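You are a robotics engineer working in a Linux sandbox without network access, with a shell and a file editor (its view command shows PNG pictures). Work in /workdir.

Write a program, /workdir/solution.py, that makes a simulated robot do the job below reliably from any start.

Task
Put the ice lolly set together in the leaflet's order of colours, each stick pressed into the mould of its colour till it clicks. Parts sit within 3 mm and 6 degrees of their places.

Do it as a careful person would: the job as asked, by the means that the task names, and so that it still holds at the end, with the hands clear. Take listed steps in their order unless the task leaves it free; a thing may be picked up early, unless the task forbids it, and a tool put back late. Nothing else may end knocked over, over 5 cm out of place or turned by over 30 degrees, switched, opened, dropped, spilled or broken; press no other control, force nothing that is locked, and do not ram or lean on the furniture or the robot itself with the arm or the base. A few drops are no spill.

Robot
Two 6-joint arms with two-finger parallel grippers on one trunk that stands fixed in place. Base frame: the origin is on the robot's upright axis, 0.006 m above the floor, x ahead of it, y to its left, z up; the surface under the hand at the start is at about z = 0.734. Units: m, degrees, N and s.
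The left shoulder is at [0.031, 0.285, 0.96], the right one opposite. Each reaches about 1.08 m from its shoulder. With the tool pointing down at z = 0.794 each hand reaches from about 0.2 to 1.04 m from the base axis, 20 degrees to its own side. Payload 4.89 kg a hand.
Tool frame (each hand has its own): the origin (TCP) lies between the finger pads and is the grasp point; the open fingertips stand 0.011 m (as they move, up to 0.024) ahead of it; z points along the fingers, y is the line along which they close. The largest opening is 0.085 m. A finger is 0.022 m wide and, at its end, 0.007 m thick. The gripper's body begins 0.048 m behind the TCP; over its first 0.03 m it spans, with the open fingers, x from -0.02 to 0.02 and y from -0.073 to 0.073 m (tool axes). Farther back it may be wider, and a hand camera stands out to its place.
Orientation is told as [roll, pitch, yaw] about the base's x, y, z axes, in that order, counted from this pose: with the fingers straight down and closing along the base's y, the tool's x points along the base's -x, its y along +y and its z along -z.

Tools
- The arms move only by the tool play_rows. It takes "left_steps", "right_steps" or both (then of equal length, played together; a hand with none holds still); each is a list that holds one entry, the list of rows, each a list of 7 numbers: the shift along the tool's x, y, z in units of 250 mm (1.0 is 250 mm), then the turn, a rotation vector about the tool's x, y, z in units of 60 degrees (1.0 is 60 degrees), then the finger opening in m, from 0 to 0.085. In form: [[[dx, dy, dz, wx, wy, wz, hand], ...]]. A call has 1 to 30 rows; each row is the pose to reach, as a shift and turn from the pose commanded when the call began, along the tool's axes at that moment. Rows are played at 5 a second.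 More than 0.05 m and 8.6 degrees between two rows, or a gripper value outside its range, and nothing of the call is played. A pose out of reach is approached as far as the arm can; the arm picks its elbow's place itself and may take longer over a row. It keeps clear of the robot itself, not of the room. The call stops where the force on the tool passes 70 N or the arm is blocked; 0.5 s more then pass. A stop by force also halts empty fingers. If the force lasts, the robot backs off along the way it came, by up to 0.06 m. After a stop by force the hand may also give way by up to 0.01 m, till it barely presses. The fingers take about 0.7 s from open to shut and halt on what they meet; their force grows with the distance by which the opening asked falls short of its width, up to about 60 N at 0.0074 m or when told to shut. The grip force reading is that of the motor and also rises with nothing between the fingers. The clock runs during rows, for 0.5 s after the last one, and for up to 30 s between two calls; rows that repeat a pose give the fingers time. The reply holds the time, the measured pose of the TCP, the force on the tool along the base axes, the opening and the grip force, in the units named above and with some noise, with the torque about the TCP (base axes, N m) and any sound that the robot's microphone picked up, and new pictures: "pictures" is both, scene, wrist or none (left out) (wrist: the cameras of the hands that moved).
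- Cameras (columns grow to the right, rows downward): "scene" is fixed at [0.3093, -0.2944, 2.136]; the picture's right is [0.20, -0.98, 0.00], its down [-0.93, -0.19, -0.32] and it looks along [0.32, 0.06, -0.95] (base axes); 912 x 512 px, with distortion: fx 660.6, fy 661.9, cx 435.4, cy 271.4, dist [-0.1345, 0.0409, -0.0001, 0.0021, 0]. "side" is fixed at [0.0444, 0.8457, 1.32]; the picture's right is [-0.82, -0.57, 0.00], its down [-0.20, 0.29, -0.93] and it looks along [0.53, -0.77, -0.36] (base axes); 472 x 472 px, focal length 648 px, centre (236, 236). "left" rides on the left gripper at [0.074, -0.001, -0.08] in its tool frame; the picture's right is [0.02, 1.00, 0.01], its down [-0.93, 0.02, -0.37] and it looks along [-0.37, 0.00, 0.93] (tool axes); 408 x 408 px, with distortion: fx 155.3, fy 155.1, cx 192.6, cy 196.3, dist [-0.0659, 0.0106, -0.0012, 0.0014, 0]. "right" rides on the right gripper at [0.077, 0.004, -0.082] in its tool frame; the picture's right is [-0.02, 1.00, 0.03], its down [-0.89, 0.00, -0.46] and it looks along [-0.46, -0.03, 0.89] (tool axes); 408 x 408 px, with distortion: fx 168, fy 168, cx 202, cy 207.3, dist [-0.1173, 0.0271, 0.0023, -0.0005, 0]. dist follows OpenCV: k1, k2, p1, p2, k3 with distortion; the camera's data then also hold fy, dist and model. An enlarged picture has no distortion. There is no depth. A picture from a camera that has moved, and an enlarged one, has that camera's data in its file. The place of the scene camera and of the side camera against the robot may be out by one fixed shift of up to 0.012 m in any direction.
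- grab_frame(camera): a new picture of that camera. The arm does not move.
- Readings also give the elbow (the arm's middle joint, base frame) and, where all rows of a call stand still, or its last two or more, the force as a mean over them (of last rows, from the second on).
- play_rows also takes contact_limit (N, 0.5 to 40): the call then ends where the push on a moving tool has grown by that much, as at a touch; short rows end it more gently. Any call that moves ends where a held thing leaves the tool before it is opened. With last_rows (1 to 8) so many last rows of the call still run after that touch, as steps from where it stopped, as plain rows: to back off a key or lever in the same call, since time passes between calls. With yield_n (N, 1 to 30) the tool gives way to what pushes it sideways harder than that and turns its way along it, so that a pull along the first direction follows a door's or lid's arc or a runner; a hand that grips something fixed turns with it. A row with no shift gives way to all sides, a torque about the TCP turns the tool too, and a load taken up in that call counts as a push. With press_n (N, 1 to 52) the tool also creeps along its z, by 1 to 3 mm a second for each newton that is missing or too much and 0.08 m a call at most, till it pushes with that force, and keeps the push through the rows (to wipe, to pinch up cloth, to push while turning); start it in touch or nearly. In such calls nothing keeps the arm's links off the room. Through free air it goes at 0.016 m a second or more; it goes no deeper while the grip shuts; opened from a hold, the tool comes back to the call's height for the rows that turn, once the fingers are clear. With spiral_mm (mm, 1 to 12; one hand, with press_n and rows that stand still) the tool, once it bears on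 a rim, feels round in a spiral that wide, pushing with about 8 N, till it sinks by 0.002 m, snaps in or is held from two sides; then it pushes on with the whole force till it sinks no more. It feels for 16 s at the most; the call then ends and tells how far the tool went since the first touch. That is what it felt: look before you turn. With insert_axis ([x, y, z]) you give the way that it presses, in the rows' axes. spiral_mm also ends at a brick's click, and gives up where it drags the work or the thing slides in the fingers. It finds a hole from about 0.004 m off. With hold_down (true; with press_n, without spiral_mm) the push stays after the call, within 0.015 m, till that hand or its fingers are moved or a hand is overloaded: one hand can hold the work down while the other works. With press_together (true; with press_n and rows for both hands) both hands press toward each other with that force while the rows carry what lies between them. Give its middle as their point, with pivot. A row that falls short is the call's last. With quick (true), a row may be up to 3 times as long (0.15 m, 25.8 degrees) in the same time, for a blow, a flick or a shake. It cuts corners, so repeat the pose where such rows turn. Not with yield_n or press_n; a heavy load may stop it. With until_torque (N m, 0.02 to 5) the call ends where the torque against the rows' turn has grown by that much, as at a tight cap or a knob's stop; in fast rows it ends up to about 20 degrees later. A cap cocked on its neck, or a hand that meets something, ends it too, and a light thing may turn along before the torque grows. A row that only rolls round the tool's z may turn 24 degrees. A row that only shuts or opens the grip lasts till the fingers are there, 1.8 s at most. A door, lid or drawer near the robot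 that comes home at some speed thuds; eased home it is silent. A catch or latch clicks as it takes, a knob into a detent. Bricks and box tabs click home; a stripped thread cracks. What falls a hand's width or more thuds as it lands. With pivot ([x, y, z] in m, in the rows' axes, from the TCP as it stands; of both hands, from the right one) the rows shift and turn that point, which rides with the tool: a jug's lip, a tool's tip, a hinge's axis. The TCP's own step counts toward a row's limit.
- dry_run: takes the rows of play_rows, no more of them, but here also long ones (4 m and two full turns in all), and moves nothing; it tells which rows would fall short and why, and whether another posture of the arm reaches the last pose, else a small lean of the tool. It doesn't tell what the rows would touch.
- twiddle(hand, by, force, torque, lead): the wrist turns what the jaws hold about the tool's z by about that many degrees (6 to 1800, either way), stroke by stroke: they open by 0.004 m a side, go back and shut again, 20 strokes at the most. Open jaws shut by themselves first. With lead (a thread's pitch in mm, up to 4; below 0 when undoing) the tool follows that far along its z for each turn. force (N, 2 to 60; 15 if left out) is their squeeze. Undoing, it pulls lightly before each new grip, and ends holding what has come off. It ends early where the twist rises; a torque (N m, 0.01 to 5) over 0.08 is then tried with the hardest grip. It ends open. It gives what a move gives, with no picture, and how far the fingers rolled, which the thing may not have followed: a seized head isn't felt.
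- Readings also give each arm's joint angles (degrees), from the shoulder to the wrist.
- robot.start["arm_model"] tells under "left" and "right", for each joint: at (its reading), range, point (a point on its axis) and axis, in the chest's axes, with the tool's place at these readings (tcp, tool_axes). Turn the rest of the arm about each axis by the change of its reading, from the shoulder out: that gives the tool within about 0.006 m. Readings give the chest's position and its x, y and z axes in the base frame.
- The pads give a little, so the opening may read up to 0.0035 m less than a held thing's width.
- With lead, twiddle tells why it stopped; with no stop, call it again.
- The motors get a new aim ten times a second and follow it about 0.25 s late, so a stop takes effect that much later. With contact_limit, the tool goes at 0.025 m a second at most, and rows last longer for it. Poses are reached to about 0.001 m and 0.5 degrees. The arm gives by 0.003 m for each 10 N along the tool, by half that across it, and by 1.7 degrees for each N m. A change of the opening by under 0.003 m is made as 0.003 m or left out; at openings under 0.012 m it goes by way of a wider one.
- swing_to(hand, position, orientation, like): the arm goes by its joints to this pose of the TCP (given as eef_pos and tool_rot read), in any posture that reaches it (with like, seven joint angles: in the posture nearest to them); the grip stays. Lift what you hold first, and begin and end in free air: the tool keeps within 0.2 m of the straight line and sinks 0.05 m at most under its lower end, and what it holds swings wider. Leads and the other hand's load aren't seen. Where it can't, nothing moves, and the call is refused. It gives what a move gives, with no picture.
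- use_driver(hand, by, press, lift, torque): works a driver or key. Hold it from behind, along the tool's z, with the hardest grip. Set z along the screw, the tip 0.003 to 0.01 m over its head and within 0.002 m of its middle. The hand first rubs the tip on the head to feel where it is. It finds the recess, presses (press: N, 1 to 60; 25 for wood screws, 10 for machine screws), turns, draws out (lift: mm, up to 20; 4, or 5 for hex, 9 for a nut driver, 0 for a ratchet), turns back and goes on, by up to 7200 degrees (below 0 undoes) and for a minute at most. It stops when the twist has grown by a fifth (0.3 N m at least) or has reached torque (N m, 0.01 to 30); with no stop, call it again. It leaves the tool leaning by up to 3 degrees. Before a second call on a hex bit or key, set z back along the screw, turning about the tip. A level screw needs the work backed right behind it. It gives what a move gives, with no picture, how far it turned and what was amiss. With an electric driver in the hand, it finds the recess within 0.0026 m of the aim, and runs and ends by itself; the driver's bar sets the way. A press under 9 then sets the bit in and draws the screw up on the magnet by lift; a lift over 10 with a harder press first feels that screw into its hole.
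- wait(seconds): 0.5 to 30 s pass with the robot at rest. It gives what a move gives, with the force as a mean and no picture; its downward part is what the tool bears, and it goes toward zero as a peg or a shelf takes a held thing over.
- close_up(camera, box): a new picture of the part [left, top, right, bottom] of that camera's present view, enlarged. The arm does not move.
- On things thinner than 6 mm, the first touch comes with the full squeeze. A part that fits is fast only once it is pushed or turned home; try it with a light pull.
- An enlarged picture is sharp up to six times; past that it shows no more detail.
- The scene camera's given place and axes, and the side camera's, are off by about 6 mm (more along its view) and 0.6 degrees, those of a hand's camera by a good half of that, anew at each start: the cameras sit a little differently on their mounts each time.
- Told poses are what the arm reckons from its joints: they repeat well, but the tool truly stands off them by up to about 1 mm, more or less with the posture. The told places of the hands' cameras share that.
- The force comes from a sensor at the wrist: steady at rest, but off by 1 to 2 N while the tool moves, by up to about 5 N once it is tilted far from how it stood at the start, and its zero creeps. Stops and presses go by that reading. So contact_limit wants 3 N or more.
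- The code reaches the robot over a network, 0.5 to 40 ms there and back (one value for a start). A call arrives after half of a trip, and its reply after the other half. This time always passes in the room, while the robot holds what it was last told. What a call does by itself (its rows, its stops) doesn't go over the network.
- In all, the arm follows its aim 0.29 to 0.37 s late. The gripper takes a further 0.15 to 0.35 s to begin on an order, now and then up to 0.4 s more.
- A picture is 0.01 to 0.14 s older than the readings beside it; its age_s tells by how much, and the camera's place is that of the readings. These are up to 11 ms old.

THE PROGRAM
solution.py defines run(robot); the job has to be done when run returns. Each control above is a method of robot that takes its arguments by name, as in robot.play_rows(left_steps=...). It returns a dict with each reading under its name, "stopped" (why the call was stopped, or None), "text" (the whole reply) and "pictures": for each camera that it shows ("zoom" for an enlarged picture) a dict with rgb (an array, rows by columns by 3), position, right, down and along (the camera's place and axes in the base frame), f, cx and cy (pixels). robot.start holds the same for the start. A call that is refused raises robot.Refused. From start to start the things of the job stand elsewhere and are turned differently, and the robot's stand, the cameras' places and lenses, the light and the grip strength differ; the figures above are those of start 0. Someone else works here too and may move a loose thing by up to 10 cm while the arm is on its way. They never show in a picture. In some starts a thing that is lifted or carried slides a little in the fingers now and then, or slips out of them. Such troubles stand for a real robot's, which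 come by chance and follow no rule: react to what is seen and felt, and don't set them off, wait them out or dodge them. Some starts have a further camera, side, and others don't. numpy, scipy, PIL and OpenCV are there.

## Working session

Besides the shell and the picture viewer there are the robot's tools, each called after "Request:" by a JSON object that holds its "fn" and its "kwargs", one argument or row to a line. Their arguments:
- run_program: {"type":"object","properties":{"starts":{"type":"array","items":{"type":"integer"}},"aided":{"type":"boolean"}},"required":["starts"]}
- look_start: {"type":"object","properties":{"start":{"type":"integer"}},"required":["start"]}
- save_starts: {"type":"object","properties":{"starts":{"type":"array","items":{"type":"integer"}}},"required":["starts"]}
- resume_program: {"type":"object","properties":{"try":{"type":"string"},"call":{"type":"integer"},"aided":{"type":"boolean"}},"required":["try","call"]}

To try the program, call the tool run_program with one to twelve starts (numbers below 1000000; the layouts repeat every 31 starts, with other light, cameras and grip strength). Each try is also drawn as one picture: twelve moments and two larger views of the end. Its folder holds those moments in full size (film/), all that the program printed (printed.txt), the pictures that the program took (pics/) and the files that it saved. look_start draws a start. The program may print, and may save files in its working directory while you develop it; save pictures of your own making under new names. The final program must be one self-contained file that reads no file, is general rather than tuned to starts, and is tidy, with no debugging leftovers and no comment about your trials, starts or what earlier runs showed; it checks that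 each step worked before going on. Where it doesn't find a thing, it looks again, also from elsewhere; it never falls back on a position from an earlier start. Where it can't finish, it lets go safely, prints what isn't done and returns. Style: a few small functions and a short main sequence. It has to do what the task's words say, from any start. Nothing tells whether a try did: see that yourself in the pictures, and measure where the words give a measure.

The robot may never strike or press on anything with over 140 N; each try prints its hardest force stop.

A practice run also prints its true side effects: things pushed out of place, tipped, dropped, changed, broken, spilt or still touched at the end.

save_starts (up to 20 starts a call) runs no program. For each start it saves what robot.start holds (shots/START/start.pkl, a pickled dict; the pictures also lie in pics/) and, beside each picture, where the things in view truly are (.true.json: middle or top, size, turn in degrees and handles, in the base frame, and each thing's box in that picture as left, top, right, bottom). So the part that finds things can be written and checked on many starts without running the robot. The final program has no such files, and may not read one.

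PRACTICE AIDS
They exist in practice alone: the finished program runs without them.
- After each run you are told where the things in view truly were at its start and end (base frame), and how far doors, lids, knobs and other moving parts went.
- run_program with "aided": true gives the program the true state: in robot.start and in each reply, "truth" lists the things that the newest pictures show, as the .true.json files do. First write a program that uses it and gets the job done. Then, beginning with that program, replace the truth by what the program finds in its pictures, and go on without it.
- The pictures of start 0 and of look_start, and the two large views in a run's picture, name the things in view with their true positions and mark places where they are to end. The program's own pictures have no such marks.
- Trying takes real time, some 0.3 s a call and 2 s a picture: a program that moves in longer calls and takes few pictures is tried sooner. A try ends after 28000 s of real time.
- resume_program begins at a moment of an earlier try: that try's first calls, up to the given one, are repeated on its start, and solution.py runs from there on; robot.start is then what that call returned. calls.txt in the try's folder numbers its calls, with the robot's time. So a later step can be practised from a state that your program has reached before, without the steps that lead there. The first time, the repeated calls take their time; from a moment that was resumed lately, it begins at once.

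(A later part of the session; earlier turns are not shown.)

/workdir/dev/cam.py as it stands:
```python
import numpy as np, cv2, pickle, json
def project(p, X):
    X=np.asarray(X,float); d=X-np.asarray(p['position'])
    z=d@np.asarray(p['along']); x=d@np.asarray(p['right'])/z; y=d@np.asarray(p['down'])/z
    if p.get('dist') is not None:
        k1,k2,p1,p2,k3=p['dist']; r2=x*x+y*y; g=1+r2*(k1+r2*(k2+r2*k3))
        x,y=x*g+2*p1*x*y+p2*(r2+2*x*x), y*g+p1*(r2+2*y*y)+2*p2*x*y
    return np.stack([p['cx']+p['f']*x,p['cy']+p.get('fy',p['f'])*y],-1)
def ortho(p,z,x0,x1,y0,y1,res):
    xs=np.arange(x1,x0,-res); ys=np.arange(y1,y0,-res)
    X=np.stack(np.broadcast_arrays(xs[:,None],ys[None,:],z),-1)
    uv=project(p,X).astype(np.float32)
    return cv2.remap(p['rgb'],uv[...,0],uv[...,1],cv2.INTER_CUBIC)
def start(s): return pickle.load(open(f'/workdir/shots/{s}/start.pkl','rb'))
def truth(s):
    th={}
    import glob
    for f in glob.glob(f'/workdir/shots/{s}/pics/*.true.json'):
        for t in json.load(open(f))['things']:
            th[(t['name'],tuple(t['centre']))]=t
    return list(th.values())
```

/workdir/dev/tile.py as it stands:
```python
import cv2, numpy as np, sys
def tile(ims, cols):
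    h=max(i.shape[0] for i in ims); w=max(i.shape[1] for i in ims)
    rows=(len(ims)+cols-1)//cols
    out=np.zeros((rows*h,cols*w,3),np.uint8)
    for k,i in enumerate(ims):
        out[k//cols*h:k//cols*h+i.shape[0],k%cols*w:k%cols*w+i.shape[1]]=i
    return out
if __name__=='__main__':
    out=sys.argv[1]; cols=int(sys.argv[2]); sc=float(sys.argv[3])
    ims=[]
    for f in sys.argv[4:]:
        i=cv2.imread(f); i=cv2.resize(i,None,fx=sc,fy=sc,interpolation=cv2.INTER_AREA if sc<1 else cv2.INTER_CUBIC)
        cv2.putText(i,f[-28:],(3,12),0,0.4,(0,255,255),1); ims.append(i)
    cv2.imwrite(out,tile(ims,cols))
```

Request:
{"fn": "run_program", "kwargs": {
  "starts": [12],
  "aided": true
}}

```text
start 12: the program ran to its end; ended at 8 s after 24 calls; force stops 0; side effects: none; picture: runs/005_start12/film.png
truly, at the start (base frame, m): lolly stand middle [0.726, -0.041, 0.777], turned 28.0 degrees; lolly rack middle [0.796, 0.37, 0.757], turned 11.0 degrees; lolly mould middle [0.819, 0.281, 0.781], turned -79.0 degrees; lolly mould middle [0.777, 0.101, 0.775], turned -88.0 degrees; lolly mould middle [0.688, 0.225, 0.781], turned 167.0 degrees; lolly mould middle [0.891, 0.115, 0.745], turned -97.0 degrees; lolly mould middle [1.09, 0.272, 0.775], turned 71.0 degrees; lolly mould middle [0.755, 0.194, 0.781], turned -79.0 degrees; lolly stick middle [0.916, -0.065, 0.748], turned 180.0 degrees; lolly stick middle [0.679, -0.313, 0.754], turned -101.0 degrees; lolly stick middle [0.92, -0.403, 0.748], turned -166.0 degrees; lolly stick middle [0.687, -0.177, 0.748], turned -16.0 degrees; lolly stick middle [0.806, -0.226, 0.784], turned -82.0 degrees; lolly stick middle [0.815, -0.298, 0.784], turned -82.0 degrees; mould board middle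 [0.814, 0.285, 0.756], turned -79.0 degrees; stick board middle [0.806, -0.263, 0.756], turned -82.0 degrees
truly, at the end (base frame, m): lolly stand middle [0.726, -0.041, 0.777], turned 28.0 degrees; lolly rack middle [0.796, 0.37, 0.757], turned 11.0 degrees; lolly mould middle [0.819, 0.281, 0.781], turned -79.0 degrees; lolly mould middle [0.777, 0.101, 0.775], turned -88.0 degrees; lolly mould middle [0.688, 0.225, 0.781], turned 167.0 degrees; lolly mould middle [0.891, 0.115, 0.745], turned -97.0 degrees; lolly mould middle [1.09, 0.272, 0.775], turned 71.0 degrees; lolly mould middle [0.755, 0.194, 0.781], turned -79.0 degrees; lolly stick middle [0.916, -0.065, 0.748], turned 180.0 degrees; lolly stick middle [0.679, -0.313, 0.754], turned -101.0 degrees; lolly stick middle [0.92, -0.403, 0.748], turned -166.0 degrees; lolly stick middle [0.687, -0.177, 0.748], turned -16.0 degrees; lolly stick middle [0.806, -0.226, 0.784], turned -82.0 degrees; lolly stick middle [0.815, -0.298, 0.784], turned -82.0 degrees; mould board middle [0.814, 0.285, 0.756], turned -79.0 degrees; red flannel middle [0.81, 0.528, 0.749], its own corners [[0.804, 0.527, 0.736], [0.905, 0.612, 0.738], [0.91, 0.431, 0.736], [0.662, 0.476, 0.736]], 50% lying open
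e)', 'truth': [{'name': 'lolly stand', 'centre': [0.726, -0.041, 0.777], 'size': [0.29, 0.09, 0.088], 'yaw': 28.0, 'tilt': 0, 'foot_top_z': [0.733, 0.821]}, {'name': 'lolly rack', 'centre': [0.796, 0.37, 0.757], 'size': [0.276, 0.058, 0.008], 'yaw': 11.0, 'tilt': 0, 'foot_top_z': [0.753, 0.761]}, {'name': 'lolly mould', 'centre': [0.819, 0.281, 0.781], 'size': [0.027, 0.047, 0.084], 'yaw': -79.0, 'tilt': 0, 'foot_top_z': [0.739, 0.823]}, {'name': 'lolly mould', 'centre': [0.777, 0.101, 0.775], 'size': [0.027, 0.047, 0.084], 'yaw': -88.0, 'tilt': 0, 'foot_top_z': [0.733, 0.817]}, {'name': 'lolly mould', 'centre': [0.688, 0.225, 0.781], 'size': [0.027, 0.047, 0.084], 'yaw': 167.0, 'tilt': 0, 'foot_top_z': [0.739, 0.823]}, {'name': 'lolly mould', 'centre': [0.891, 0.115, 0.745], 'size': [0.027, 0.047, 0.084], 'yaw': -97.0, 'tilt': 86, 'foot_top_z': [0.728, 0.762]}, {'name': 'lolly mould', 'centre': [1.09, 0.272, 0.775], 'size': [0.027, 0.047, 0.084], 'yaw': 71.0, 'tilt': 0, 'foot_top_z': [0.733, 0.817]}, {'name': 'lolly mould', 'centre': [0.755, 0.194, 0.781], 'size': [0.027, 0.047, 0.084], 'yaw': -79.0, 'tilt': 0, 'foot_top_z': [0.739, 0.823]}, {'name': 'lolly stick', 'centre': [0.916, -0.065, 0.748], 'size': [0.027, 0.047, 0.091], 'yaw': 180.0, 'tilt': 104, 'foot_top_z': [0.725, 0.772]}, {'name': 'lolly stick', 'centre': [0.679, -0.313, 0.754], 'size': [0.027, 0.047, 0.091], 'yaw': -101.0, 'tilt': 104, 'foot_top_z': [0.731, 0.778]}, {'name': 'lolly stick', 'centre': [0.92, -0.403, 0.748], 'size': [0.027, 0.047, 0.091], 'yaw': -166.0, 'tilt': 104, 'foot_top_z': [0.725, 0.772]}, {'name': 'lolly stick', 'centre': [0.687, -0.177, 0.748], 'size': [0.027, 0.047, 0.091], 'yaw': -16.0, 'tilt': 104, 'foot_top_z': [0.725, 0.772]}, {'name': 'lolly stick', 'centre': [0.806, -0.226, 0.784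], 'size': [0.027, 0.047, 0.091], 'yaw': -82.0, 'tilt': 0, 'foot_top_z': [0.739, 0.83]}, {'name': 'lolly stick', 'centre': [0.815, -0.298, 0.784], 'size': [0.027, 0.047, 0.091], 'yaw': -82.0, 'tilt': 0, 'foot_top_z': [0.739, 0.83]}, {'name': 'mould board', 'centre': [0.814, 0.285, 0.756], 'size': [0.24, 0.28, 0.046], 'yaw': -79.0, 'tilt': 0, 'foot_top_z': [0.733, 0.779]}, {'name': 'red flannel', 'centre': [0.81, 0.528, 0.749], 'corners': [[0.688, 0.515, 0.736], [0.662, 0.476, 0.736], [0.91, 0.431, 0.736], [0.905, 0.612, 0.738]], 'top_z': 0.787, 'own_corners': [[0.804, 0.527, 0.736], [0.905, 0.612, 0.738], [0.91, 0.431, 0.736], [0.662, 0.476, 0.736]], 'lies_open': 0.5}], 'pictures': {}}
```

```bash
cd /workdir; cut -c1-520 runs/005_start12/printed.txt; ls runs/005_start12 runs/005_start12/pics | head -90 | tr '\n' ' '; cut -c1-150 runs/005_start12/calls.txt | head
```

```text
['Refused', 'start']
taken
0.7942516803741455 {'position': array([0.538 , 0.0232, 1.8224]), 'right': array([-0.13  , -0.9915,  0.    ]), 'down': array([-0.9568,  0.1254, -0.2625]), 'along': array([ 0.2602, -0.0341, -0.9649]), 'f': 1061.2, 'cx': 477.4, 'cy': 502.1, 'age_s': 0.052, 'rgb': (514, 912, 3)}
{'position': array([0.538 , 0.0232, 1.8224]), 'right': array([-0.13  , -0.9915,  0.    ]), 'down': array([-0.9568,  0.1254, -0.2625]), 'along': array([ 0.2602, -0.0341, -0.9649]), 'f': 3095.0, 'cx': 92.7, 'cy': 914.7, 'age_s': 0.082, 'rgb': (514, 912, 3)}
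2.96 times; it has an f, cx and cy of its own
{'position': array([0.538 , 0.0232, 1.8224]), 'right': array([-0.13  , -0.9915,  0.    ]), 'down': array([-0.9568,  0.1254, -0.2625]), 'along': array([ 0.2602, -0.0341, -0.9649]), 'f': 1645.2, 'cx': 454.9, 'cy': 314.0, 'age_s': 0.102, 'rgb': (514, 912, 3)}
{'position': array([0.6717, 0.1955, 0.9843]), 'right': array([0.0281, 0.997 , 0.0721]), 'down': array([ 0.9104, -0.0553,  0.41  ]), 'along': array([ 0.4128,  0.0542, -0.9092]), 'f': 380.7, 'cx': 216.4, 'cy': 222.2, 'age_s': 0.042, 'rgb': (408, 408, 3)}
{'position': array([0.6717, 0.1955, 0.9842]), 'right': array([0.0281, 0.997 , 0.072 ]), 'down': array([ 0.9103, -0.0553,  0.4102]), 'along': array([ 0.413 ,  0.054 , -0.9092]), 'f': 150.8, 'cx': 208.2, 'cy': 216.2, 'age_s': 0.029, 'rgb': (408, 408, 3)}
{'stopped': None, 'text': 'left hand would fall short: row 1, 2 (row 1: joint 3 at its end (1 is at the shoulder); short by 0.002 m and 18.0 degrees; no clear posture reaches the last pose from here)', 'left hand would fall short': 'row 1, 2 (row 1: joint 3 at its end (1 is at the shoulder); short by 0.002 m and 18.0 degrees; no clear posture reaches the last pose from here)', 'truth': [{'name': 'lolly stand', 'centre': [0.726, -0.041, 0.777], 'size': [0.29, 0.09, 0.088], 'yaw': 28.0, 'tilt': 0, 'foot_top_z': [0.73
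runs/005_start12: calls.txt film film.png pics printed.txt solution.py  runs/005_start12/pics: 000_left.json 000_left.png 000_right.json 000_right.png 000_scene.json 000_scene.png 000_side.json 000_side.png 003_scene.json 003_scene.png 004_zoom.json 004_zoom.png 005_zoom.json 005_zoom.png 006_zoom.json 006_zoom.png 007_zoom.json 007_zoom.png 008_zoom.json 008_zoom.png 009_zoom.json 009_zoom.png 010_zoom.json 010_zoom.png 011_zoom.json 011_zoom.png 012_zoom.json 012_zoom.png 013_zoom.json 013_zoom.png 014_zoom.json 014_zoom.png 015_zoom.json 015_zoom.png 016_zoom.json 016_zoom.png 017_zoom.json 017_zoom.png 018_zoom.json 018_zoom.png 019_zoom.json 019_zoom.png 020_zoom.json 020_zoom.png 021_left.json 021_left.png 022_zoom.json 022_zoom.png 023_zoom.json 023_zoom.png 1 2.2 s play_rows
2 4.4 s play_rows
3 4.5 s grab_frame
4 4.5 s close_up
5 4.5 s close_up
6 4.5 s close_up
7 4.6 s close_up
8 4.6 s close_up
9 4.6 s close_up
10 4.7 s close_up
```

```bash
cd /workdir; P=runs/005_start12/pics; python3 dev/tile.py v/a.jpg 2 1 $P/{004,005,007,009,011,013}_zoom.png;  python3 dev/tile.py v/b.jpg 4 1 $P/{008,010,012,014,016,018,020,022}_zoom.png $P/021_left.png
```

```text
(no output)
```

View /workdir/v/a.jpg

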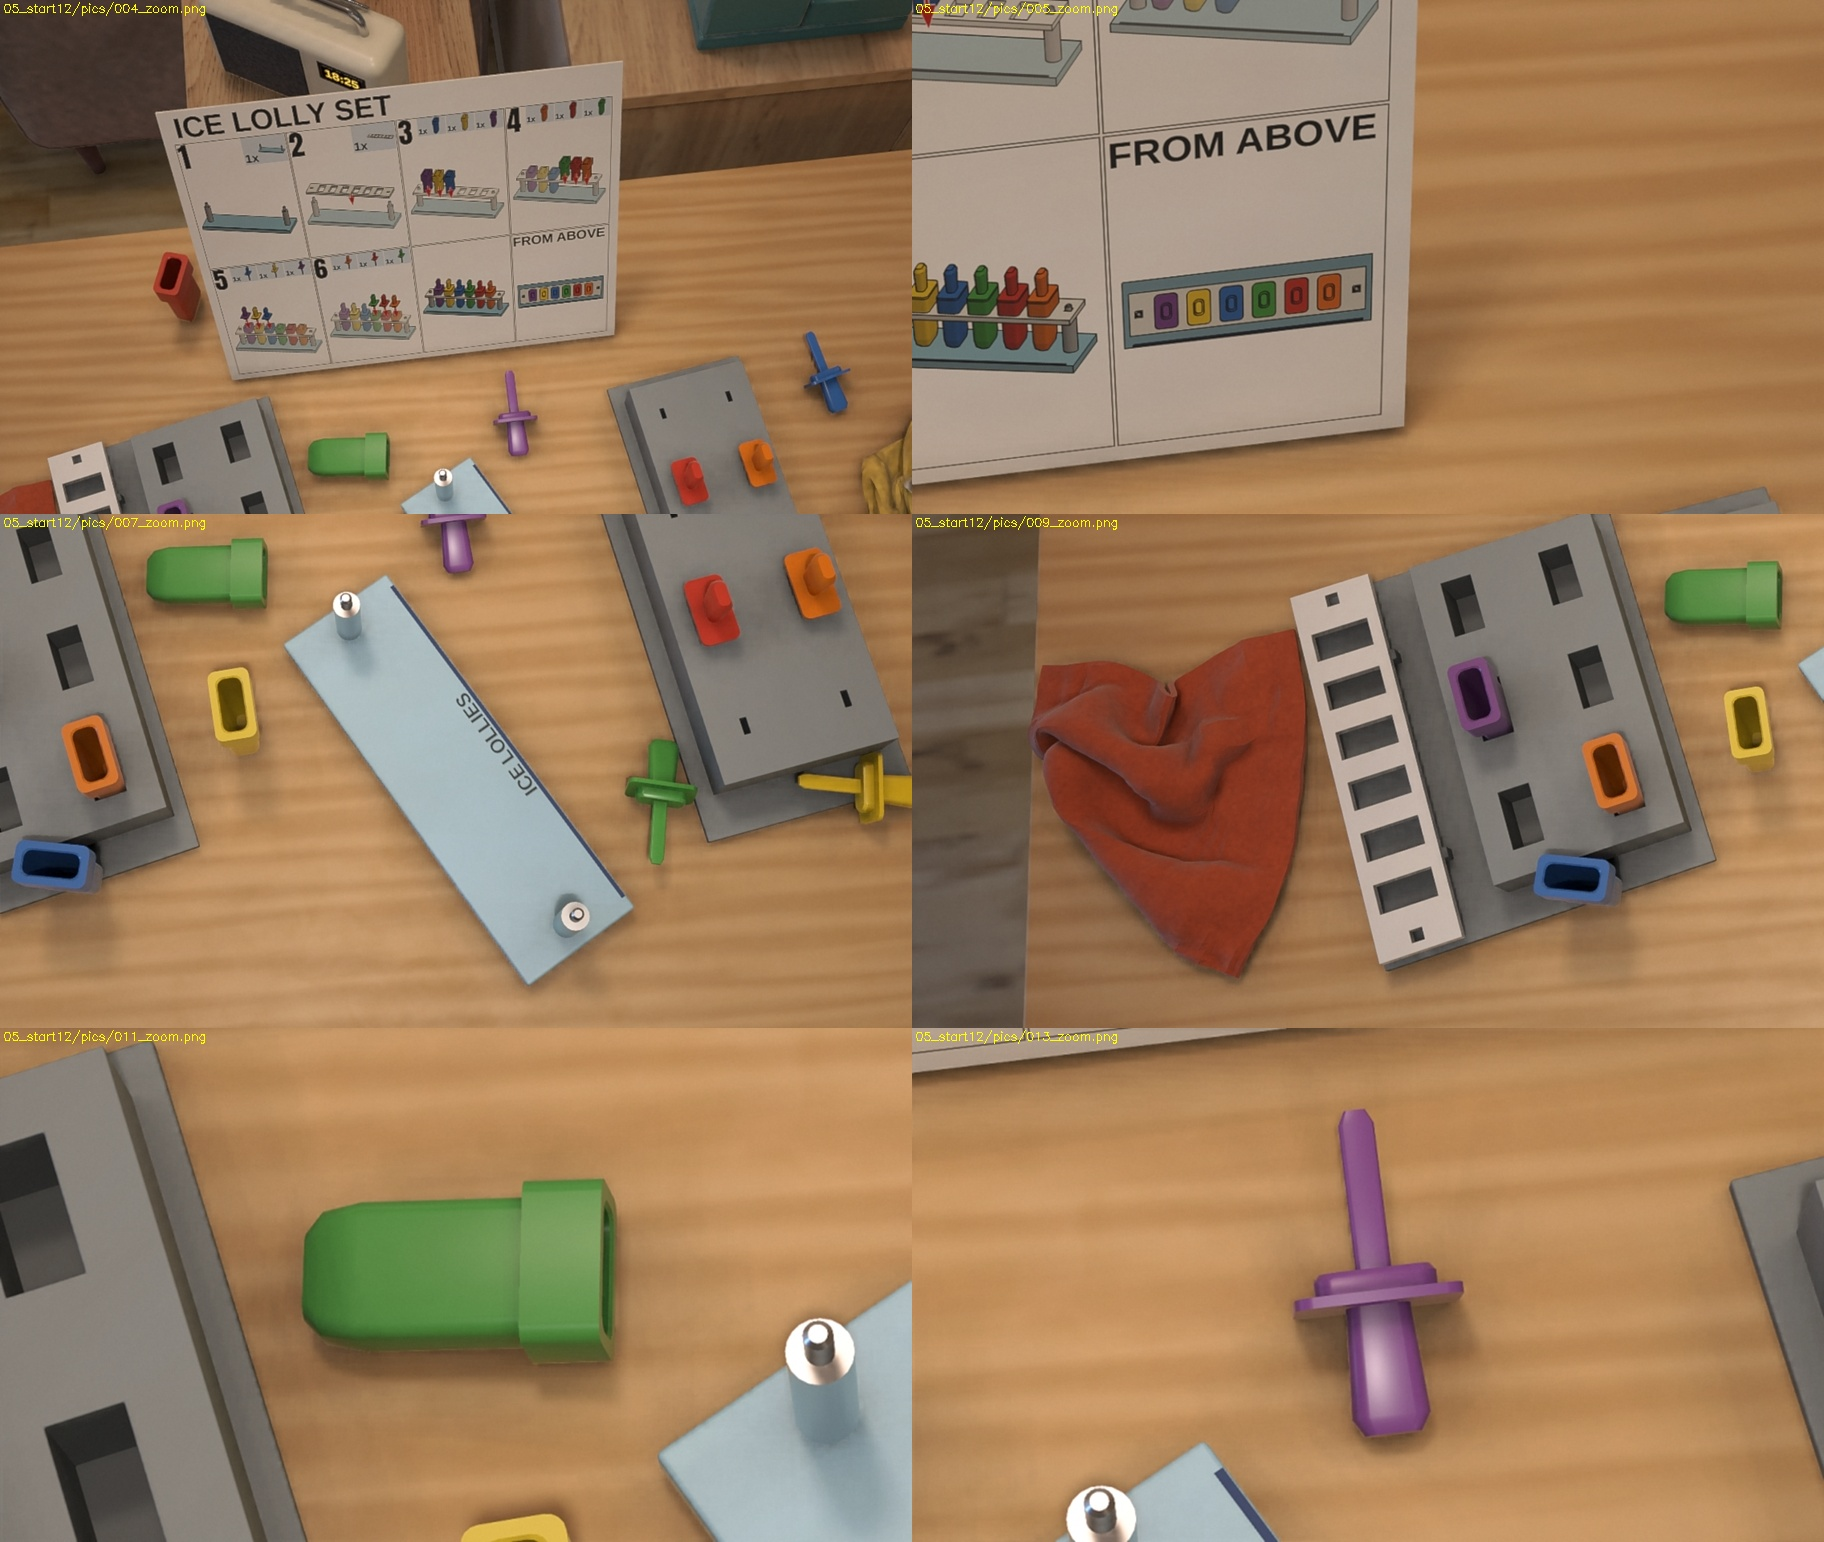

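View /workdir/v/b.jpg

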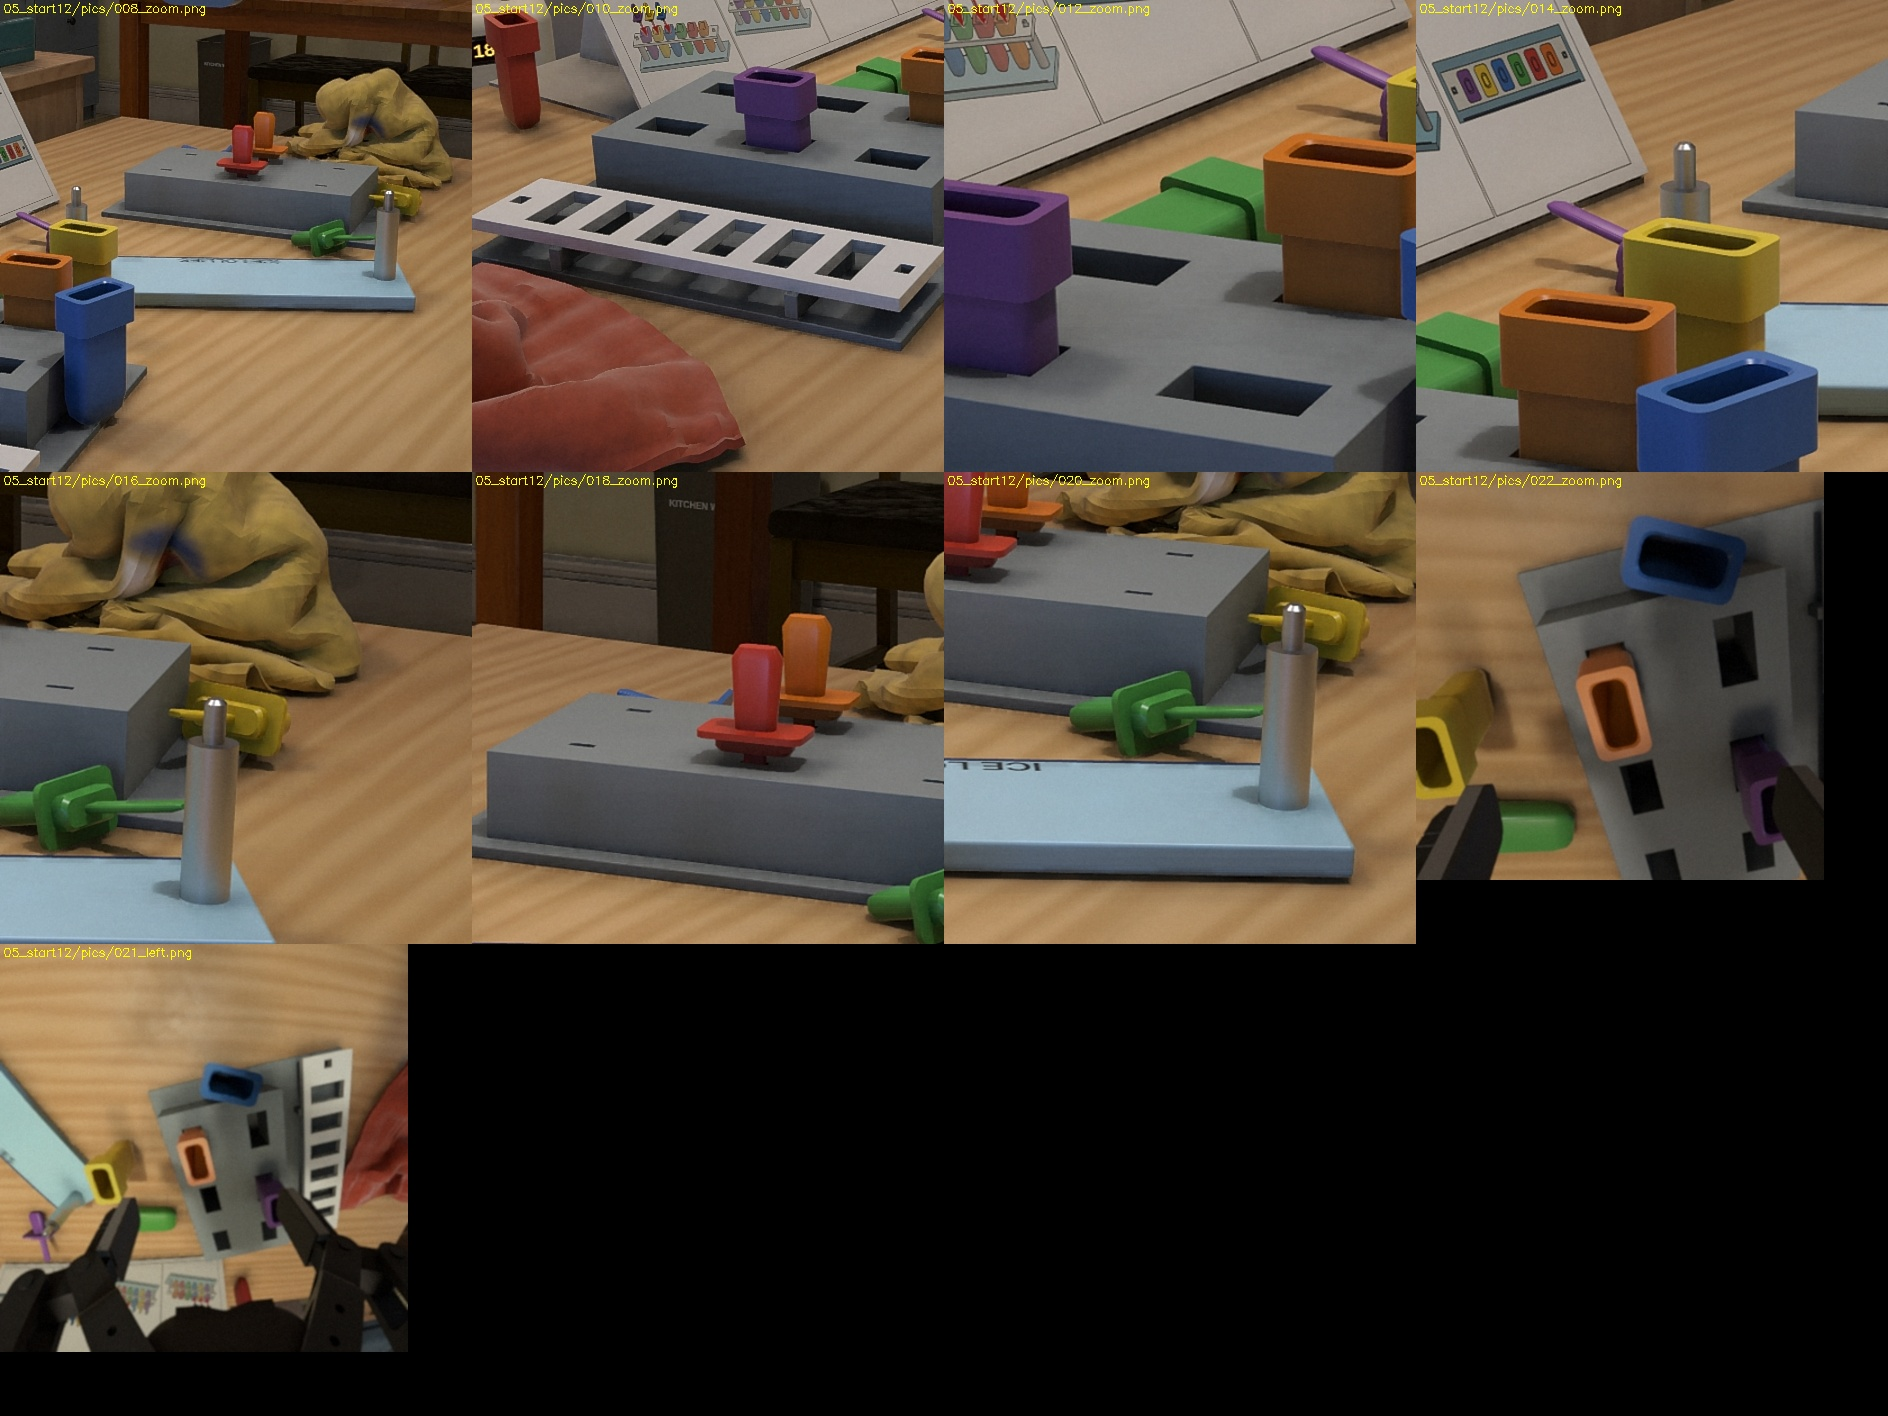

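```bash
cd /workdir; cat > dev/kin.py <<'E'
import numpy as np, cv2, pickle, time
from scipy.spatial.transform import Rotation
DOWN=np.diag([-1.,1,-1])
def pose(p=(0,0,0),R=np.eye(3)):
    T=np.eye(4); T[:3,:3]=R; T[:3,3]=p; return T
def shift(x=0,y=0,z=0): return pose((x,y,z))
def turn(axes,*a): return pose(R=Rotation.from_euler(axes,a if len(a)>1 else a[0],degrees=True).as_matrix())
inv=np.linalg.inv
UPPER,FORE,SIDEWAYS,WRIST,TOOL=0.425,0.392,0.134,0.1,0.242
SH=np.array([0.06,0.42,0.96])
LIM=np.array([[-170,170],[-95,112],[2,164],[-66,273],[10,170],[-175,175.]])
MIR=np.diag([1.,-1,1,1])
def ik(side,T):
    if side=='right': T=MIR@T@MIR
    z=T[...,:3,2]; x=T[...,:3,0]
    W=T[...,:3,3]-TOOL*z-SH
    ph=np.arctan2(W[...,1],W[...,0])+np.arcsin(np.clip(SIDEWAYS/np.hypot(W[...,0],W[...,1]),-1,1))
    u=np.stack([np.cos(ph),np.sin(ph),0*ph],-1); v=np.stack([-np.sin(ph),np.cos(ph),0*ph],-1)
    a=np.cross(z,v); a/=np.linalg.norm(a,axis=-1,keepdims=True)
    P=W-WRIST*a; r=(P*u).sum(-1); h=P[...,2]
    with np.errstate(invalid='ignore'):
        el=np.arccos((r*r+h*h-UPPER**2-FORE**2)/(2*UPPER*FORE))
    q1=np.arctan2(r,h)-np.arctan2(FORE*np.sin(el),UPPER+FORE*np.cos(el))
    q4=q1+el+np.arctan2(a[...,2],(a*u).sum(-1))
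    q5=np.arccos(-(z*v).sum(-1))
    q6=np.arctan2((np.cross(a,x)*z).sum(-1),-(a*x).sum(-1))
    return np.degrees(np.stack([-ph,q1,el,q4,q5,q6],-1))
def fk(side,q):
    T=pose(SH)@turn('z',-q[0])@turn('y',q[1])@shift(z=UPPER)@turn('y',q[2])@shift(z=FORE)@turn('y',-q[3])@shift(WRIST,-SIDEWAYS)@turn('x',q[4]-90)@turn('z',q[5])@pose((0,0,-TOOL),DOWN)
    return MIR@T@MIR if side=='right' else T
def tool(o,side): return pose(o[side+'_eef_pos'])@turn('xyz',*o[side+'_tool_rot'])@pose(R=DOWN)
def down(p,yaw=0): return pose(p)@turn('z',yaw)@pose(R=DOWN)
def ok(side,T):
    q=ik(side,T); return ((q>LIM[:,0]+2)&(q<LIM[:,1]-2)).all(-1)
E
python3 - <<'E'
import sys; sys.path.insert(0,'dev')
from cam import *; from kin import *
for s in [0,1,5,12,22]:
    d=start(s)
    for side in ['left','right']:
        q=np.delete(d['arm_model'][side]['at'],2); T=tool(d,side)
        print(s,side,(ik(side,T)-q).round(2),((fk(side,q)-T)[:3,3]*1000).round(1),d['chest position'],d['arm_model'][side]['point'][0])
# needed radial lean
S=[s for s in range(31) if s!=14]+[45]
for s in S:
    out=[]
    for t in truth(s):
        if t['name'] not in('lolly mould','lolly stick','lolly rack'): continue
        p=np.array(t['centre']); 
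        if t['tilt']<30: p[2]=t['foot_top_z'][1]
        best=99
        for side,sy in [('left',.42),('right',-.42)]:
            for a in range(0,80,2):
                h=np.degrees(np.arctan2(p[1]-sy,p[0]-.06))
                T=pose(p)@turn('z',h)@turn('y',-a)@pose(R=DOWN)@shift(z=-0.008)
                if ik(side,T)[2]>8: best=min(best,a);break
        if best>0: out.append(f"{t['name'][6:]}{'*' if t['tilt']>30 else ''}({p[0]:.2f},{p[1]:.2f},y{t['yaw']:.0f}):{best}")
    print(s,*out)
E
```

```text
0 left [-0.02  0.02 -0.05 -0.06 -0.01  0.03] [-0.1 -0.1 -0.1] [-0.0, 0.0001, 0.96] [0.06, 0.42, 0.0]
0 right [-0.02  0.01 -0.02 -0.03 -0.02  0.01] [0.  0.1 0. ] [-0.0, 0.0001, 0.96] [0.06, -0.42, 0.0]
1 left [ 0.03 -0.01  0.01  0.03  0.03  0.04] [ 0.   0.2 -0. ] [0.0, -0.0001, 0.9598] [0.06, 0.42, 0.0]
1 right [-0.01 -0.    0.01  0.   -0.02 -0.02] [0.  0.  0.1] [0.0, -0.0001, 0.9598] [0.06, -0.42, 0.0]
5 left [ 0.03  0.02 -0.01 -0.    0.03  0.03] [0.  0.2 0.1] [-0.0001, 0.0, 0.96] [0.06, 0.42, 0.0]
5 right [-0.    0.02 -0.01 -0.03  0.04  0.03] [0.1 0.2 0.1] [-0.0001, 0.0, 0.96] [0.06, -0.42, 0.0]
12 left [ 0.01  0.02 -0.   -0.01  0.03  0.03] [ 0.  -0.1  0.2] [-0.0, 0.0001, 0.9599] [0.06, 0.42, 0.0]
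12 right [ 0.01 -0.01  0.01  0.01  0.    0.  ] [ 0.1 -0.1 -0. ] [-0.0, 0.0001, 0.9599] [0.06, -0.42, 0.0]
22 left [ 0.03 -0.    0.03  0.08  0.02  0.03] [-0.1  0.1  0.1] [0.0, 0.0001, 0.96] [0.06, 0.42, 0.0]
22 right [ 0.02  0.02 -0.03 -0.02  0.03  0.02] [ 0.  -0.2  0. ] [0.0, 0.0001, 0.96] [0.06, -0.42, 0.0]
0 mould*(0.95,-0.07,y153):8 mould(0.94,0.09,y86):6
1 stick*(0.97,-0.05,y24):16 stick*(1.03,-0.16,y46):20
2 mould(0.97,0.15,y-168):8 stick*(0.94,-0.04,y-168):8 stick*(1.15,-0.27,y21):99
3 mould(1.06,0.22,y-61):24 stick*(0.98,-0.35,y133):2
4
5 mould(0.98,-0.08,y-87):16 stick*(0.98,-0.17,y100):8
6 mould(1.01,0.22,y-117):14 mould(0.97,0.02,y-172):20
7 mould(0.98,0.06,y146):16 mould(1.04,0.26,y-31):18
8 mould(1.09,0.25,y61):34 mould(0.96,-0.12,y7):8
9 mould(0.91,0.04,y134):4 mould(0.96,0.14,y-3):6 stick*(1.06,-0.19,y22):28
10 mould(0.94,0.10,y-145):4 mould(1.00,0.31,y42):8 stick*(0.95,-0.09,y96):6
11 mould(0.94,-0.02,y-180):12 mould(0.98,0.16,y151):10 stick*(0.98,-0.12,y107):10
12 mould(1.09,0.27,y71):32 stick*(0.92,-0.07,y180):2
13 mould(0.93,0.10,y-171):4 stick*(0.98,-0.12,y150):10
15 mould(0.95,-0.00,y-172):16 mould(1.05,0.22,y61):22 stick*(1.00,-0.40,y105):4
16 mould(1.09,0.27,y-94):34 mould(0.99,0.08,y-100):18 stick*(0.97,-0.15,y129):8
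17 stick*(0.90,0.04,y144):2
18 mould(1.00,0.38,y146):6 stick*(0.94,-0.03,y-50):10
19 mould(0.98,0.47,y12):2
20 mould*(1.06,0.39,y-163):22 stick*(0.95,0.07,y107):10
21 mould(0.89,0.00,y-75):4
22 mould(1.03,0.60,y32):18 stick*(0.95,0.06,y-91):10
23 mould(1.09,0.28,y9):32 stick*(0.97,-0.28,y17):2
24 mould(1.06,0.22,y139):26
25 mould(0.90,-0.04,y-155):2
26 mould(0.96,0.11,y71):8 stick*(0.94,-0.04,y87):10
27 mould(0.95,0.08,y-17):8
28 mould(0.94,0.10,y-31):6 mould*(1.05,0.28,y103):20 stick*(1.06,-0.30,y-104):20
29 mould(0.94,0.01,y-58):12
30 mould(0.98,0.10,y16):14 mould(0.93,-0.08,y129):6 mould(1.11,0.28,y-171):38
45 mould(0.92,-0.02,y-178):8
```

```bash
cd /workdir; cat > dev/base1.py <<'E'
def project(p, X):
    X=np.asarray(X,float); d=X-np.asarray(p['position'])
    z=d@np.asarray(p['along']); x=d@np.asarray(p['right'])/z; y=d@np.asarray(p['down'])/z
    if p.get('dist') is not None:
        k1,k2,p1,p2,k3=p['dist']; r2=x*x+y*y; g=1+r2*(k1+r2*(k2+r2*k3))
        x,y=x*g+2*p1*x*y+p2*(r2+2*x*x), y*g+p1*(r2+2*y*y)+2*p2*x*y
    return np.stack([p['cx']+p['f']*x,p['cy']+p.get('fy',p['f'])*y],-1)
def campose(p): return pose(p['position'],np.array([p['right'],p['down'],p['along']]).T)
class Arm:
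    def __init__(s,robot,side):
        s.r=robot; s.side=side; s.upd(robot.start); s.g=0.085
        if side in robot.start['pictures']:
            s.pic=robot.start['pictures'][side]; s.cam=inv(s.T)@campose(s.pic)
    def upd(s,o):
        s.o=o; s.T=tool(o,s.side); s.q=np.delete(o[s.side+'_joint angles'],2)
    def play(s,Ts,g=None,say=False,**kw):
        if g is not None: s.g=g
        rows=[]
        for T in Ts:
            D=inv(s.T)@T; rows.append([float(v) for v in (*(D[:3,3]/0.25),*(Rotation.from_matrix(D[:3,:3]).as_rotvec(degrees=True)/60),s.g)])
        o=s.r.play_rows(**{s.side+'_steps':[rows]},**kw); s.upd(o)
        if say or o['stopped']: s.say(str(say))
        return o
    def say(s,tag):
        o=s.o; k=s.side
        extra={a:b for a,b in o.items() if not a.startswith(('left_','right_','chest','left joints','right joints')) and a not in('stopped','text','time','truth','pictures')}
        print(tag,k[0],o['time'],o[k+'_eef_pos'],o[k+'_tool_rot'],'F',o[k+'_wrist_force'],o[k+'_torque'],'g',o[k+'_grip_width'],o[k+'_grip_force'],o['stopped'],extra or '')
    def line(s,T,g=None,step=0.04,hold=0,**kw):
        D=inv(s.T)@T; d=D[:3,3]; w=Rotation.from_matrix(D[:3,:3]).as_rotvec()
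        n=int(max(1,np.ceil(np.linalg.norm(d)/step),np.ceil(np.degrees(np.linalg.norm(w))/8)))
        return s.play([s.T@pose(d*k/n,Rotation.from_rotvec(w*k/n).as_matrix()) for k in list(range(1,n+1))+[n]*hold],g,**kw)
    def go(s,T,g=None,**kw):
        q=ik(s.side,T); assert ok(s.side,T),(q,T)
        q0=ik(s.side,s.T); n=2
        while True:
            Ts=[fk(s.side,q0+(q-q0)*k/n) for k in range(n+1)]
            Ds=[inv(a)@b for a,b in zip(Ts,Ts[1:])]
            if all(np.linalg.norm(D[:3,3])<0.045 and Rotation.from_matrix(D[:3,:3]).magnitude()<0.14 for D in Ds): break
            n+=1
        Ts=Ts[1:]
        for k in range(0,n,20): o=s.play(Ts[k:k+20],g,**kw)
        return o
    def grip(s,g,**kw): return s.play([s.T],g,**kw)
    def look(s,X,half):
        C=s.T@s.cam; p=dict(s.pic,position=C[:3,3],right=C[:3,0],down=C[:3,1],along=C[:3,2])
        return zoom(s.r,s.side,p,X,half)
def zoom(robot,cam,pic,X,half):
    half=half*pic['f']/np.dot(np.array(X)-pic['position'],pic['along'])
    u,v=project(pic,X); h,w=pic['rgb'].shape[:2]; u=np.clip(u,half,w-half); v=np.clip(v,half,h-half)
    o=robot.close_up(camera=cam,box=[int(u-half),int(v-half),int(u+half),int(v+half)])
    return o
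E
cat dev/kin.py dev/base1.py > solution.py; cat >> solution.py <<'E'
def run(robot):
    L=Arm(robot,'left'); R=Arm(robot,'right'); sc=robot.start['pictures']['scene']
    R.go(down([0.45,-0.5,1.05]))
    C=np.array(sc['position']); X=C+[0.1,0,-0.65]
    def show(A,yaw,off):
        for roll in (0,90):
            T=pose(X)@turn('y',-8.75)@turn('z',yaw)@turn('y',-90)@pose(R=DOWN)@turn('z',roll)@shift(z=-off)
            A.go(T,say='show')
            zoom(robot,'scene',sc,X,0.052)
            zoom(robot,'scene',sc,(T@shift(z=-0.07))[:3,3],0.14)
    L.go(down([0.777,0.101,0.93],92),0.07)
    L.line(down([0.777,0.101,0.822],92),say='at'); L.grip(0.0,say='grip')
    L.line(down([0.75,0.101,0.95],92),say='up')
    L.go(down([0.6,0.2,1.1],0))
    show(L,-90,0.047)
    L.go(down([0.75,0.101,0.95],92)); L.line(down([0.777,0.101,0.84],92))
    L.line(down([0.777,0.101,0.815],92),contact_limit=4,say='set'); L.grip(0.07,say='open')
    L.line(down([0.777,0.101,0.93],92)); 
    L.go(down([0.6,0.2,1.1],0))
    T=pose(X)@turn('y',-8.75)@turn('z',-90)@turn('y',-90)@pose(R=DOWN)
    L.go(T)
    for g in (0.085,0.06,0.03,0.0):
        L.grip(g,say='g'); zoom(robot,'scene',sc,(T@shift(z=-0.04))[:3,3],0.085)
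    L.go(down([0.45,0.5,1.05]))
    R.go(down([0.806,-0.226,0.92],8),0.035)
    R.line(down([0.806,-0.226,0.835],8),say='at'); R.grip(0.0,say='grip')
    R.line(down([0.806,-0.226,0.93],8),say='up')
    R.go(down([0.6,-0.2,1.1],0))
    show(R,90,0.05)
E
```

```text
(no output)
```

Request:
{"fn": "run_program", "kwargs": {
  "starts": [12]
}}

```text
start 12: the program crashed; ended at 13 s after 6 calls; force stops 0; side effects: lolly yellow mould is still touched; picture: runs/006_start12/film.png
truly, at the start (base frame, m): lolly stand middle [0.726, -0.041, 0.777], turned 28.0 degrees; lolly rack middle [0.796, 0.37, 0.757], turned 11.0 degrees; lolly mould middle [0.819, 0.281, 0.781], turned -79.0 degrees; lolly mould middle [0.777, 0.101, 0.775], turned -88.0 degrees; lolly mould middle [0.688, 0.225, 0.781], turned 167.0 degrees; lolly mould middle [0.891, 0.115, 0.745], turned -97.0 degrees; lolly mould middle [1.09, 0.272, 0.775], turned 71.0 degrees; lolly mould middle [0.755, 0.194, 0.781], turned -79.0 degrees; lolly stick middle [0.916, -0.065, 0.748], turned 180.0 degrees; lolly stick middle [0.679, -0.313, 0.754], turned -101.0 degrees; lolly stick middle [0.92, -0.403, 0.748], turned -166.0 degrees; lolly stick middle [0.687, -0.177, 0.748], turned -16.0 degrees; lolly stick middle [0.806, -0.226, 0.784], turned -82.0 degrees; lolly stick middle [0.815, -0.298, 0.784], turned -82.0 degrees; mould board middle [0.814, 0.285, 0.756], turned -79.0 degrees; stick board middle [0.806, -0.263, 0.756], turned -82.0 degrees
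truly, at the end (base frame, m): lolly stand middle [0.726, -0.041, 0.777], turned 28.0 degrees; lolly rack middle [0.796, 0.37, 0.757], turned 11.0 degrees; lolly mould middle [0.819, 0.281, 0.781], turned -79.0 degrees; lolly mould middle [0.599, 0.201, 1.053], turned 180.0 degrees; lolly mould middle [0.688, 0.225, 0.781], turned 167.0 degrees; lolly mould middle [0.891, 0.115, 0.745], turned -97.0 degrees; lolly mould middle [1.09, 0.272, 0.775], turned 71.0 degrees; lolly mould middle [0.755, 0.194, 0.781], turned -79.0 degrees; lolly stick middle [0.916, -0.065, 0.748], turned 180.0 degrees; lolly stick middle [0.679, -0.313, 0.754], turned -101.0 degrees; lolly stick middle [0.92, -0.403, 0.748], turned -166.0 degrees; lolly stick middle [0.687, -0.177, 0.748], turned -16.0 degrees; lolly stick middle [0.806, -0.226, 0.784], turned -82.0 degrees; lolly stick middle [0.815, -0.298, 0.784], turned -82.0 degrees; mould board middle [0.814, 0.285, 0.756], turned -79.0 degrees; yellow t-shirt middle [0.776, -0.503, 0.766], its own corners (two of the hem, then the upper outer ends) [[0.695, -0.51, 0.735], [0.769, -0.494, 0.734], [0.82, -0.603, 0.734], [0.721, -0.432, 0.734]], the middle of its top edge [0.867, -0.528, 0.735], 20% lying open
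at l 6.5 [0.7773, 0.1016, 0.8226] [0.0, 0.1, 92.1] F [-0.1, 0.4, 0.3] [-0.05, -0.01, 0.01] g 0.0705 0.1 None 
grip l 8.4 [0.7775, 0.1018, 0.8218] [0.0, 0.1, 92.0] F [0.3, 0.1, 0.7] [-0.01, 0.05, 0.01] g 0.0467 51.0 None 
up l 9.8 [0.7494, 0.1011, 0.9504] [0.0, 0.1, 92.1] F [0.1, -0.2, -0.6] [0.04, 0.02, 0.0] g 0.0467 50.8 None 
Traceback (most recent call last):
  File "solution.py", line 100, in run
    show(L,-90,0.047)
    ~~~~^^^^^^^^^^^^^
  File "solution.py", line 93, in show
    A.go(T,say='show')
    ~~~~^^^^^^^^^^^^^^
  File "solution.py", line 67, in go
    q=ik(s.side,T); assert ok(s.side,T),(q,T)
                           ~~^^^^^^^^^^
AssertionError: (array([ -2.60912377,  26.05678479,  74.14104961,  10.1978344 ,
         2.60912377, 171.25      ]), array([[ 1.52123386e-01,  9.88361510e-01,  2.53238518e-16,
         6.38000000e-01],
       [ 2.22044605e-16,  2.22044605e-16, -1.00000000e+00,
         7.02000000e-02],
       [-9.88361510e-01,  1.52123386e-01, -1.85682164e-16,
         1.17240000e+00],
       [ 0.00000000e+00,  0.00000000e+00,  0.00000000e+00,
         1.00000000e+00]]))
```

```bash
cd /workdir; sed -i "s/show(L,-90,/show(L,-8,/; s/show(R,90,/show(R,-8,/; s/turn('z',-90)@turn('y',-90)/turn('z',-8)@turn('y',-90)/" solution.py
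```

```text
(no output)
```

Request:
{"fn": "run_program", "kwargs": {
  "starts": [12],
  "aided": true
}}

```text
start 12: the program ran to its end; ended at 65 s after 40 calls; force stops 0; side effects: lolly red stick is still touched; picture: runs/007_start12/film.png
truly, at the start (base frame, m): lolly stand middle [0.726, -0.041, 0.777], turned 28.0 degrees; lolly rack middle [0.796, 0.37, 0.757], turned 11.0 degrees; lolly mould middle [0.819, 0.281, 0.781], turned -79.0 degrees; lolly mould middle [0.777, 0.101, 0.775], turned -88.0 degrees; lolly mould middle [0.688, 0.225, 0.781], turned 167.0 degrees; lolly mould middle [0.891, 0.115, 0.745], turned -97.0 degrees; lolly mould middle [1.09, 0.272, 0.775], turned 71.0 degrees; lolly mould middle [0.755, 0.194, 0.781], turned -79.0 degrees; lolly stick middle [0.916, -0.065, 0.748], turned 180.0 degrees; lolly stick middle [0.679, -0.313, 0.754], turned -101.0 degrees; lolly stick middle [0.92, -0.403, 0.748], turned -166.0 degrees; lolly stick middle [0.687, -0.177, 0.748], turned -16.0 degrees; lolly stick middle [0.806, -0.226, 0.784], turned -82.0 degrees; lolly stick middle [0.815, -0.298, 0.784], turned -82.0 degrees; mould board middle [0.814, 0.285, 0.756], turned -79.0 degrees; stick board middle [0.806, -0.263, 0.756], turned -82.0 degrees
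truly, at the end (base frame, m): lolly stand middle [0.726, -0.041, 0.777], turned 28.0 degrees; lolly rack middle [0.796, 0.37, 0.757], turned 11.0 degrees; lolly mould middle [0.819, 0.281, 0.781], turned -79.0 degrees; lolly mould middle [0.777, 0.093, 0.775], turned -88.0 degrees; lolly mould middle [0.688, 0.225, 0.781], turned 167.0 degrees; lolly mould middle [0.891, 0.115, 0.745], turned -97.0 degrees; lolly mould middle [1.09, 0.272, 0.775], turned 71.0 degrees; lolly mould middle [0.755, 0.194, 0.781], turned -79.0 degrees; lolly stick middle [0.916, -0.065, 0.748], turned 180.0 degrees; lolly stick middle [0.679, -0.313, 0.754], turned -101.0 degrees; lolly stick middle [0.92, -0.403, 0.748], turned -166.0 degrees; lolly stick middle [0.687, -0.177, 0.748], turned -16.0 degrees; lolly stick middle [0.639, 0.023, 1.172], turned 1.0 degrees; lolly stick middle [0.815, -0.298, 0.784], turned -82.0 degrees
at l 6.5 [0.7773, 0.1016, 0.8226] [0.0, 0.1, 92.1] F [-0.1, 0.4, 0.3] [-0.05, -0.01, 0.01] g 0.0705 0.1 None 
grip l 8.4 [0.7775, 0.1018, 0.8218] [0.0, 0.1, 92.0] F [0.3, 0.1, 0.7] [-0.01, 0.05, 0.01] g 0.0467 51.0 None 
up l 9.9 [0.7499, 0.1008, 0.95] [0.0, 0.1, 92.1] F [-0.1, 0.0, -0.7] [0.0, -0.02, 0.0] g 0.0467 50.8 None 
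show l 16.4 [0.592, 0.0297, 1.1655] [173.4, -81.3, 178.7] F [-0.2, -2.7, -6.7] [-0.16, -0.94, 0.27] g 0.0467 51.2 None 
show l 19.5 [0.5918, 0.0299, 1.166] [98.7, 1.2, -97.8] F [-0.4, -3.3, -6.8] [-0.18, -0.96, 0.34] g 0.0467 50.9 None 
set l 29.9 [0.7773, 0.1004, 0.8228] [0.1, 0.2, 92.0] F [-0.8, -0.3, 1.4] [0.04, -0.08, 0.01] g 0.0467 50.6 stopped in row 1 (left hand): the force on the tool changed by as much as was asked; the commanded pose now lies on the row's line, as far along as the tool got {'stopped in row 1 (left hand)': "the force on the tool changed by as much as was asked; the commanded pose now lies on the row's line, as far along as the tool got"}
open l 31.3 [0.7773, 0.1005, 0.8228] [0.1, 0.2, 92.0] F [-0.5, -0.1, 0.5] [0.03, -0.07, 0.01] g 0.07 0.1 None 
g l 40.3 [0.6383, 0.0236, 1.1728] [173.7, -81.3, 178.4] F [0.0, -2.9, -6.7] [-0.18, -0.98, 0.27] g 0.0853 0.1 None 
g l 41.5 [0.6383, 0.0236, 1.1728] [173.7, -81.3, 178.4] F [0.1, -2.5, -6.6] [-0.18, -0.96, 0.22] g 0.06 0.0 None 
g l 42.9 [0.6383, 0.0236, 1.1728] [173.7, -81.3, 178.4] F [0.1, -2.4, -6.9] [-0.18, -1.0, 0.2] g 0.03 0.2 None 
g l 44.3 [0.6383, 0.0236, 1.1728] [173.7, -81.3, 178.4] F [0.1, -2.9, -6.7] [-0.18, -0.97, 0.26] g 0.0 40.4 None 
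at r 53.0 [0.8053, -0.2264, 0.8353] [-0.1, 0.1, 7.8] F [-0.5, 0.8, 0.4] [-0.11, -0.05, 0.0] g 0.0355 0.0 None 
grip r 54.5 [0.8054, -0.2264, 0.8354] [-0.1, 0.1, 7.8] F [-0.7, 0.5, 0.0] [-0.08, -0.1, -0.01] g 0.0115 52.2 None 
up r 55.8 [0.8062, -0.2268, 0.9295] [0.0, 0.2, 8.3] F [-0.9, 0.3, -1.0] [-0.06, -0.13, 0.0] g 0.0115 51.6 None 
show r 61.6 [0.5886, 0.0308, 1.1653] [172.2, -81.0, 180.0] F [-0.7, 0.8, 0.5] [0.04, 0.08, -0.11] g 0.0115 51.7 None 
show r 64.6 [0.5892, 0.0303, 1.1646] [98.5, 1.3, -98.0] F [-1.1, 0.6, 0.4] [0.04, 0.07, -0.07] g 0.0115 52.2 None
```

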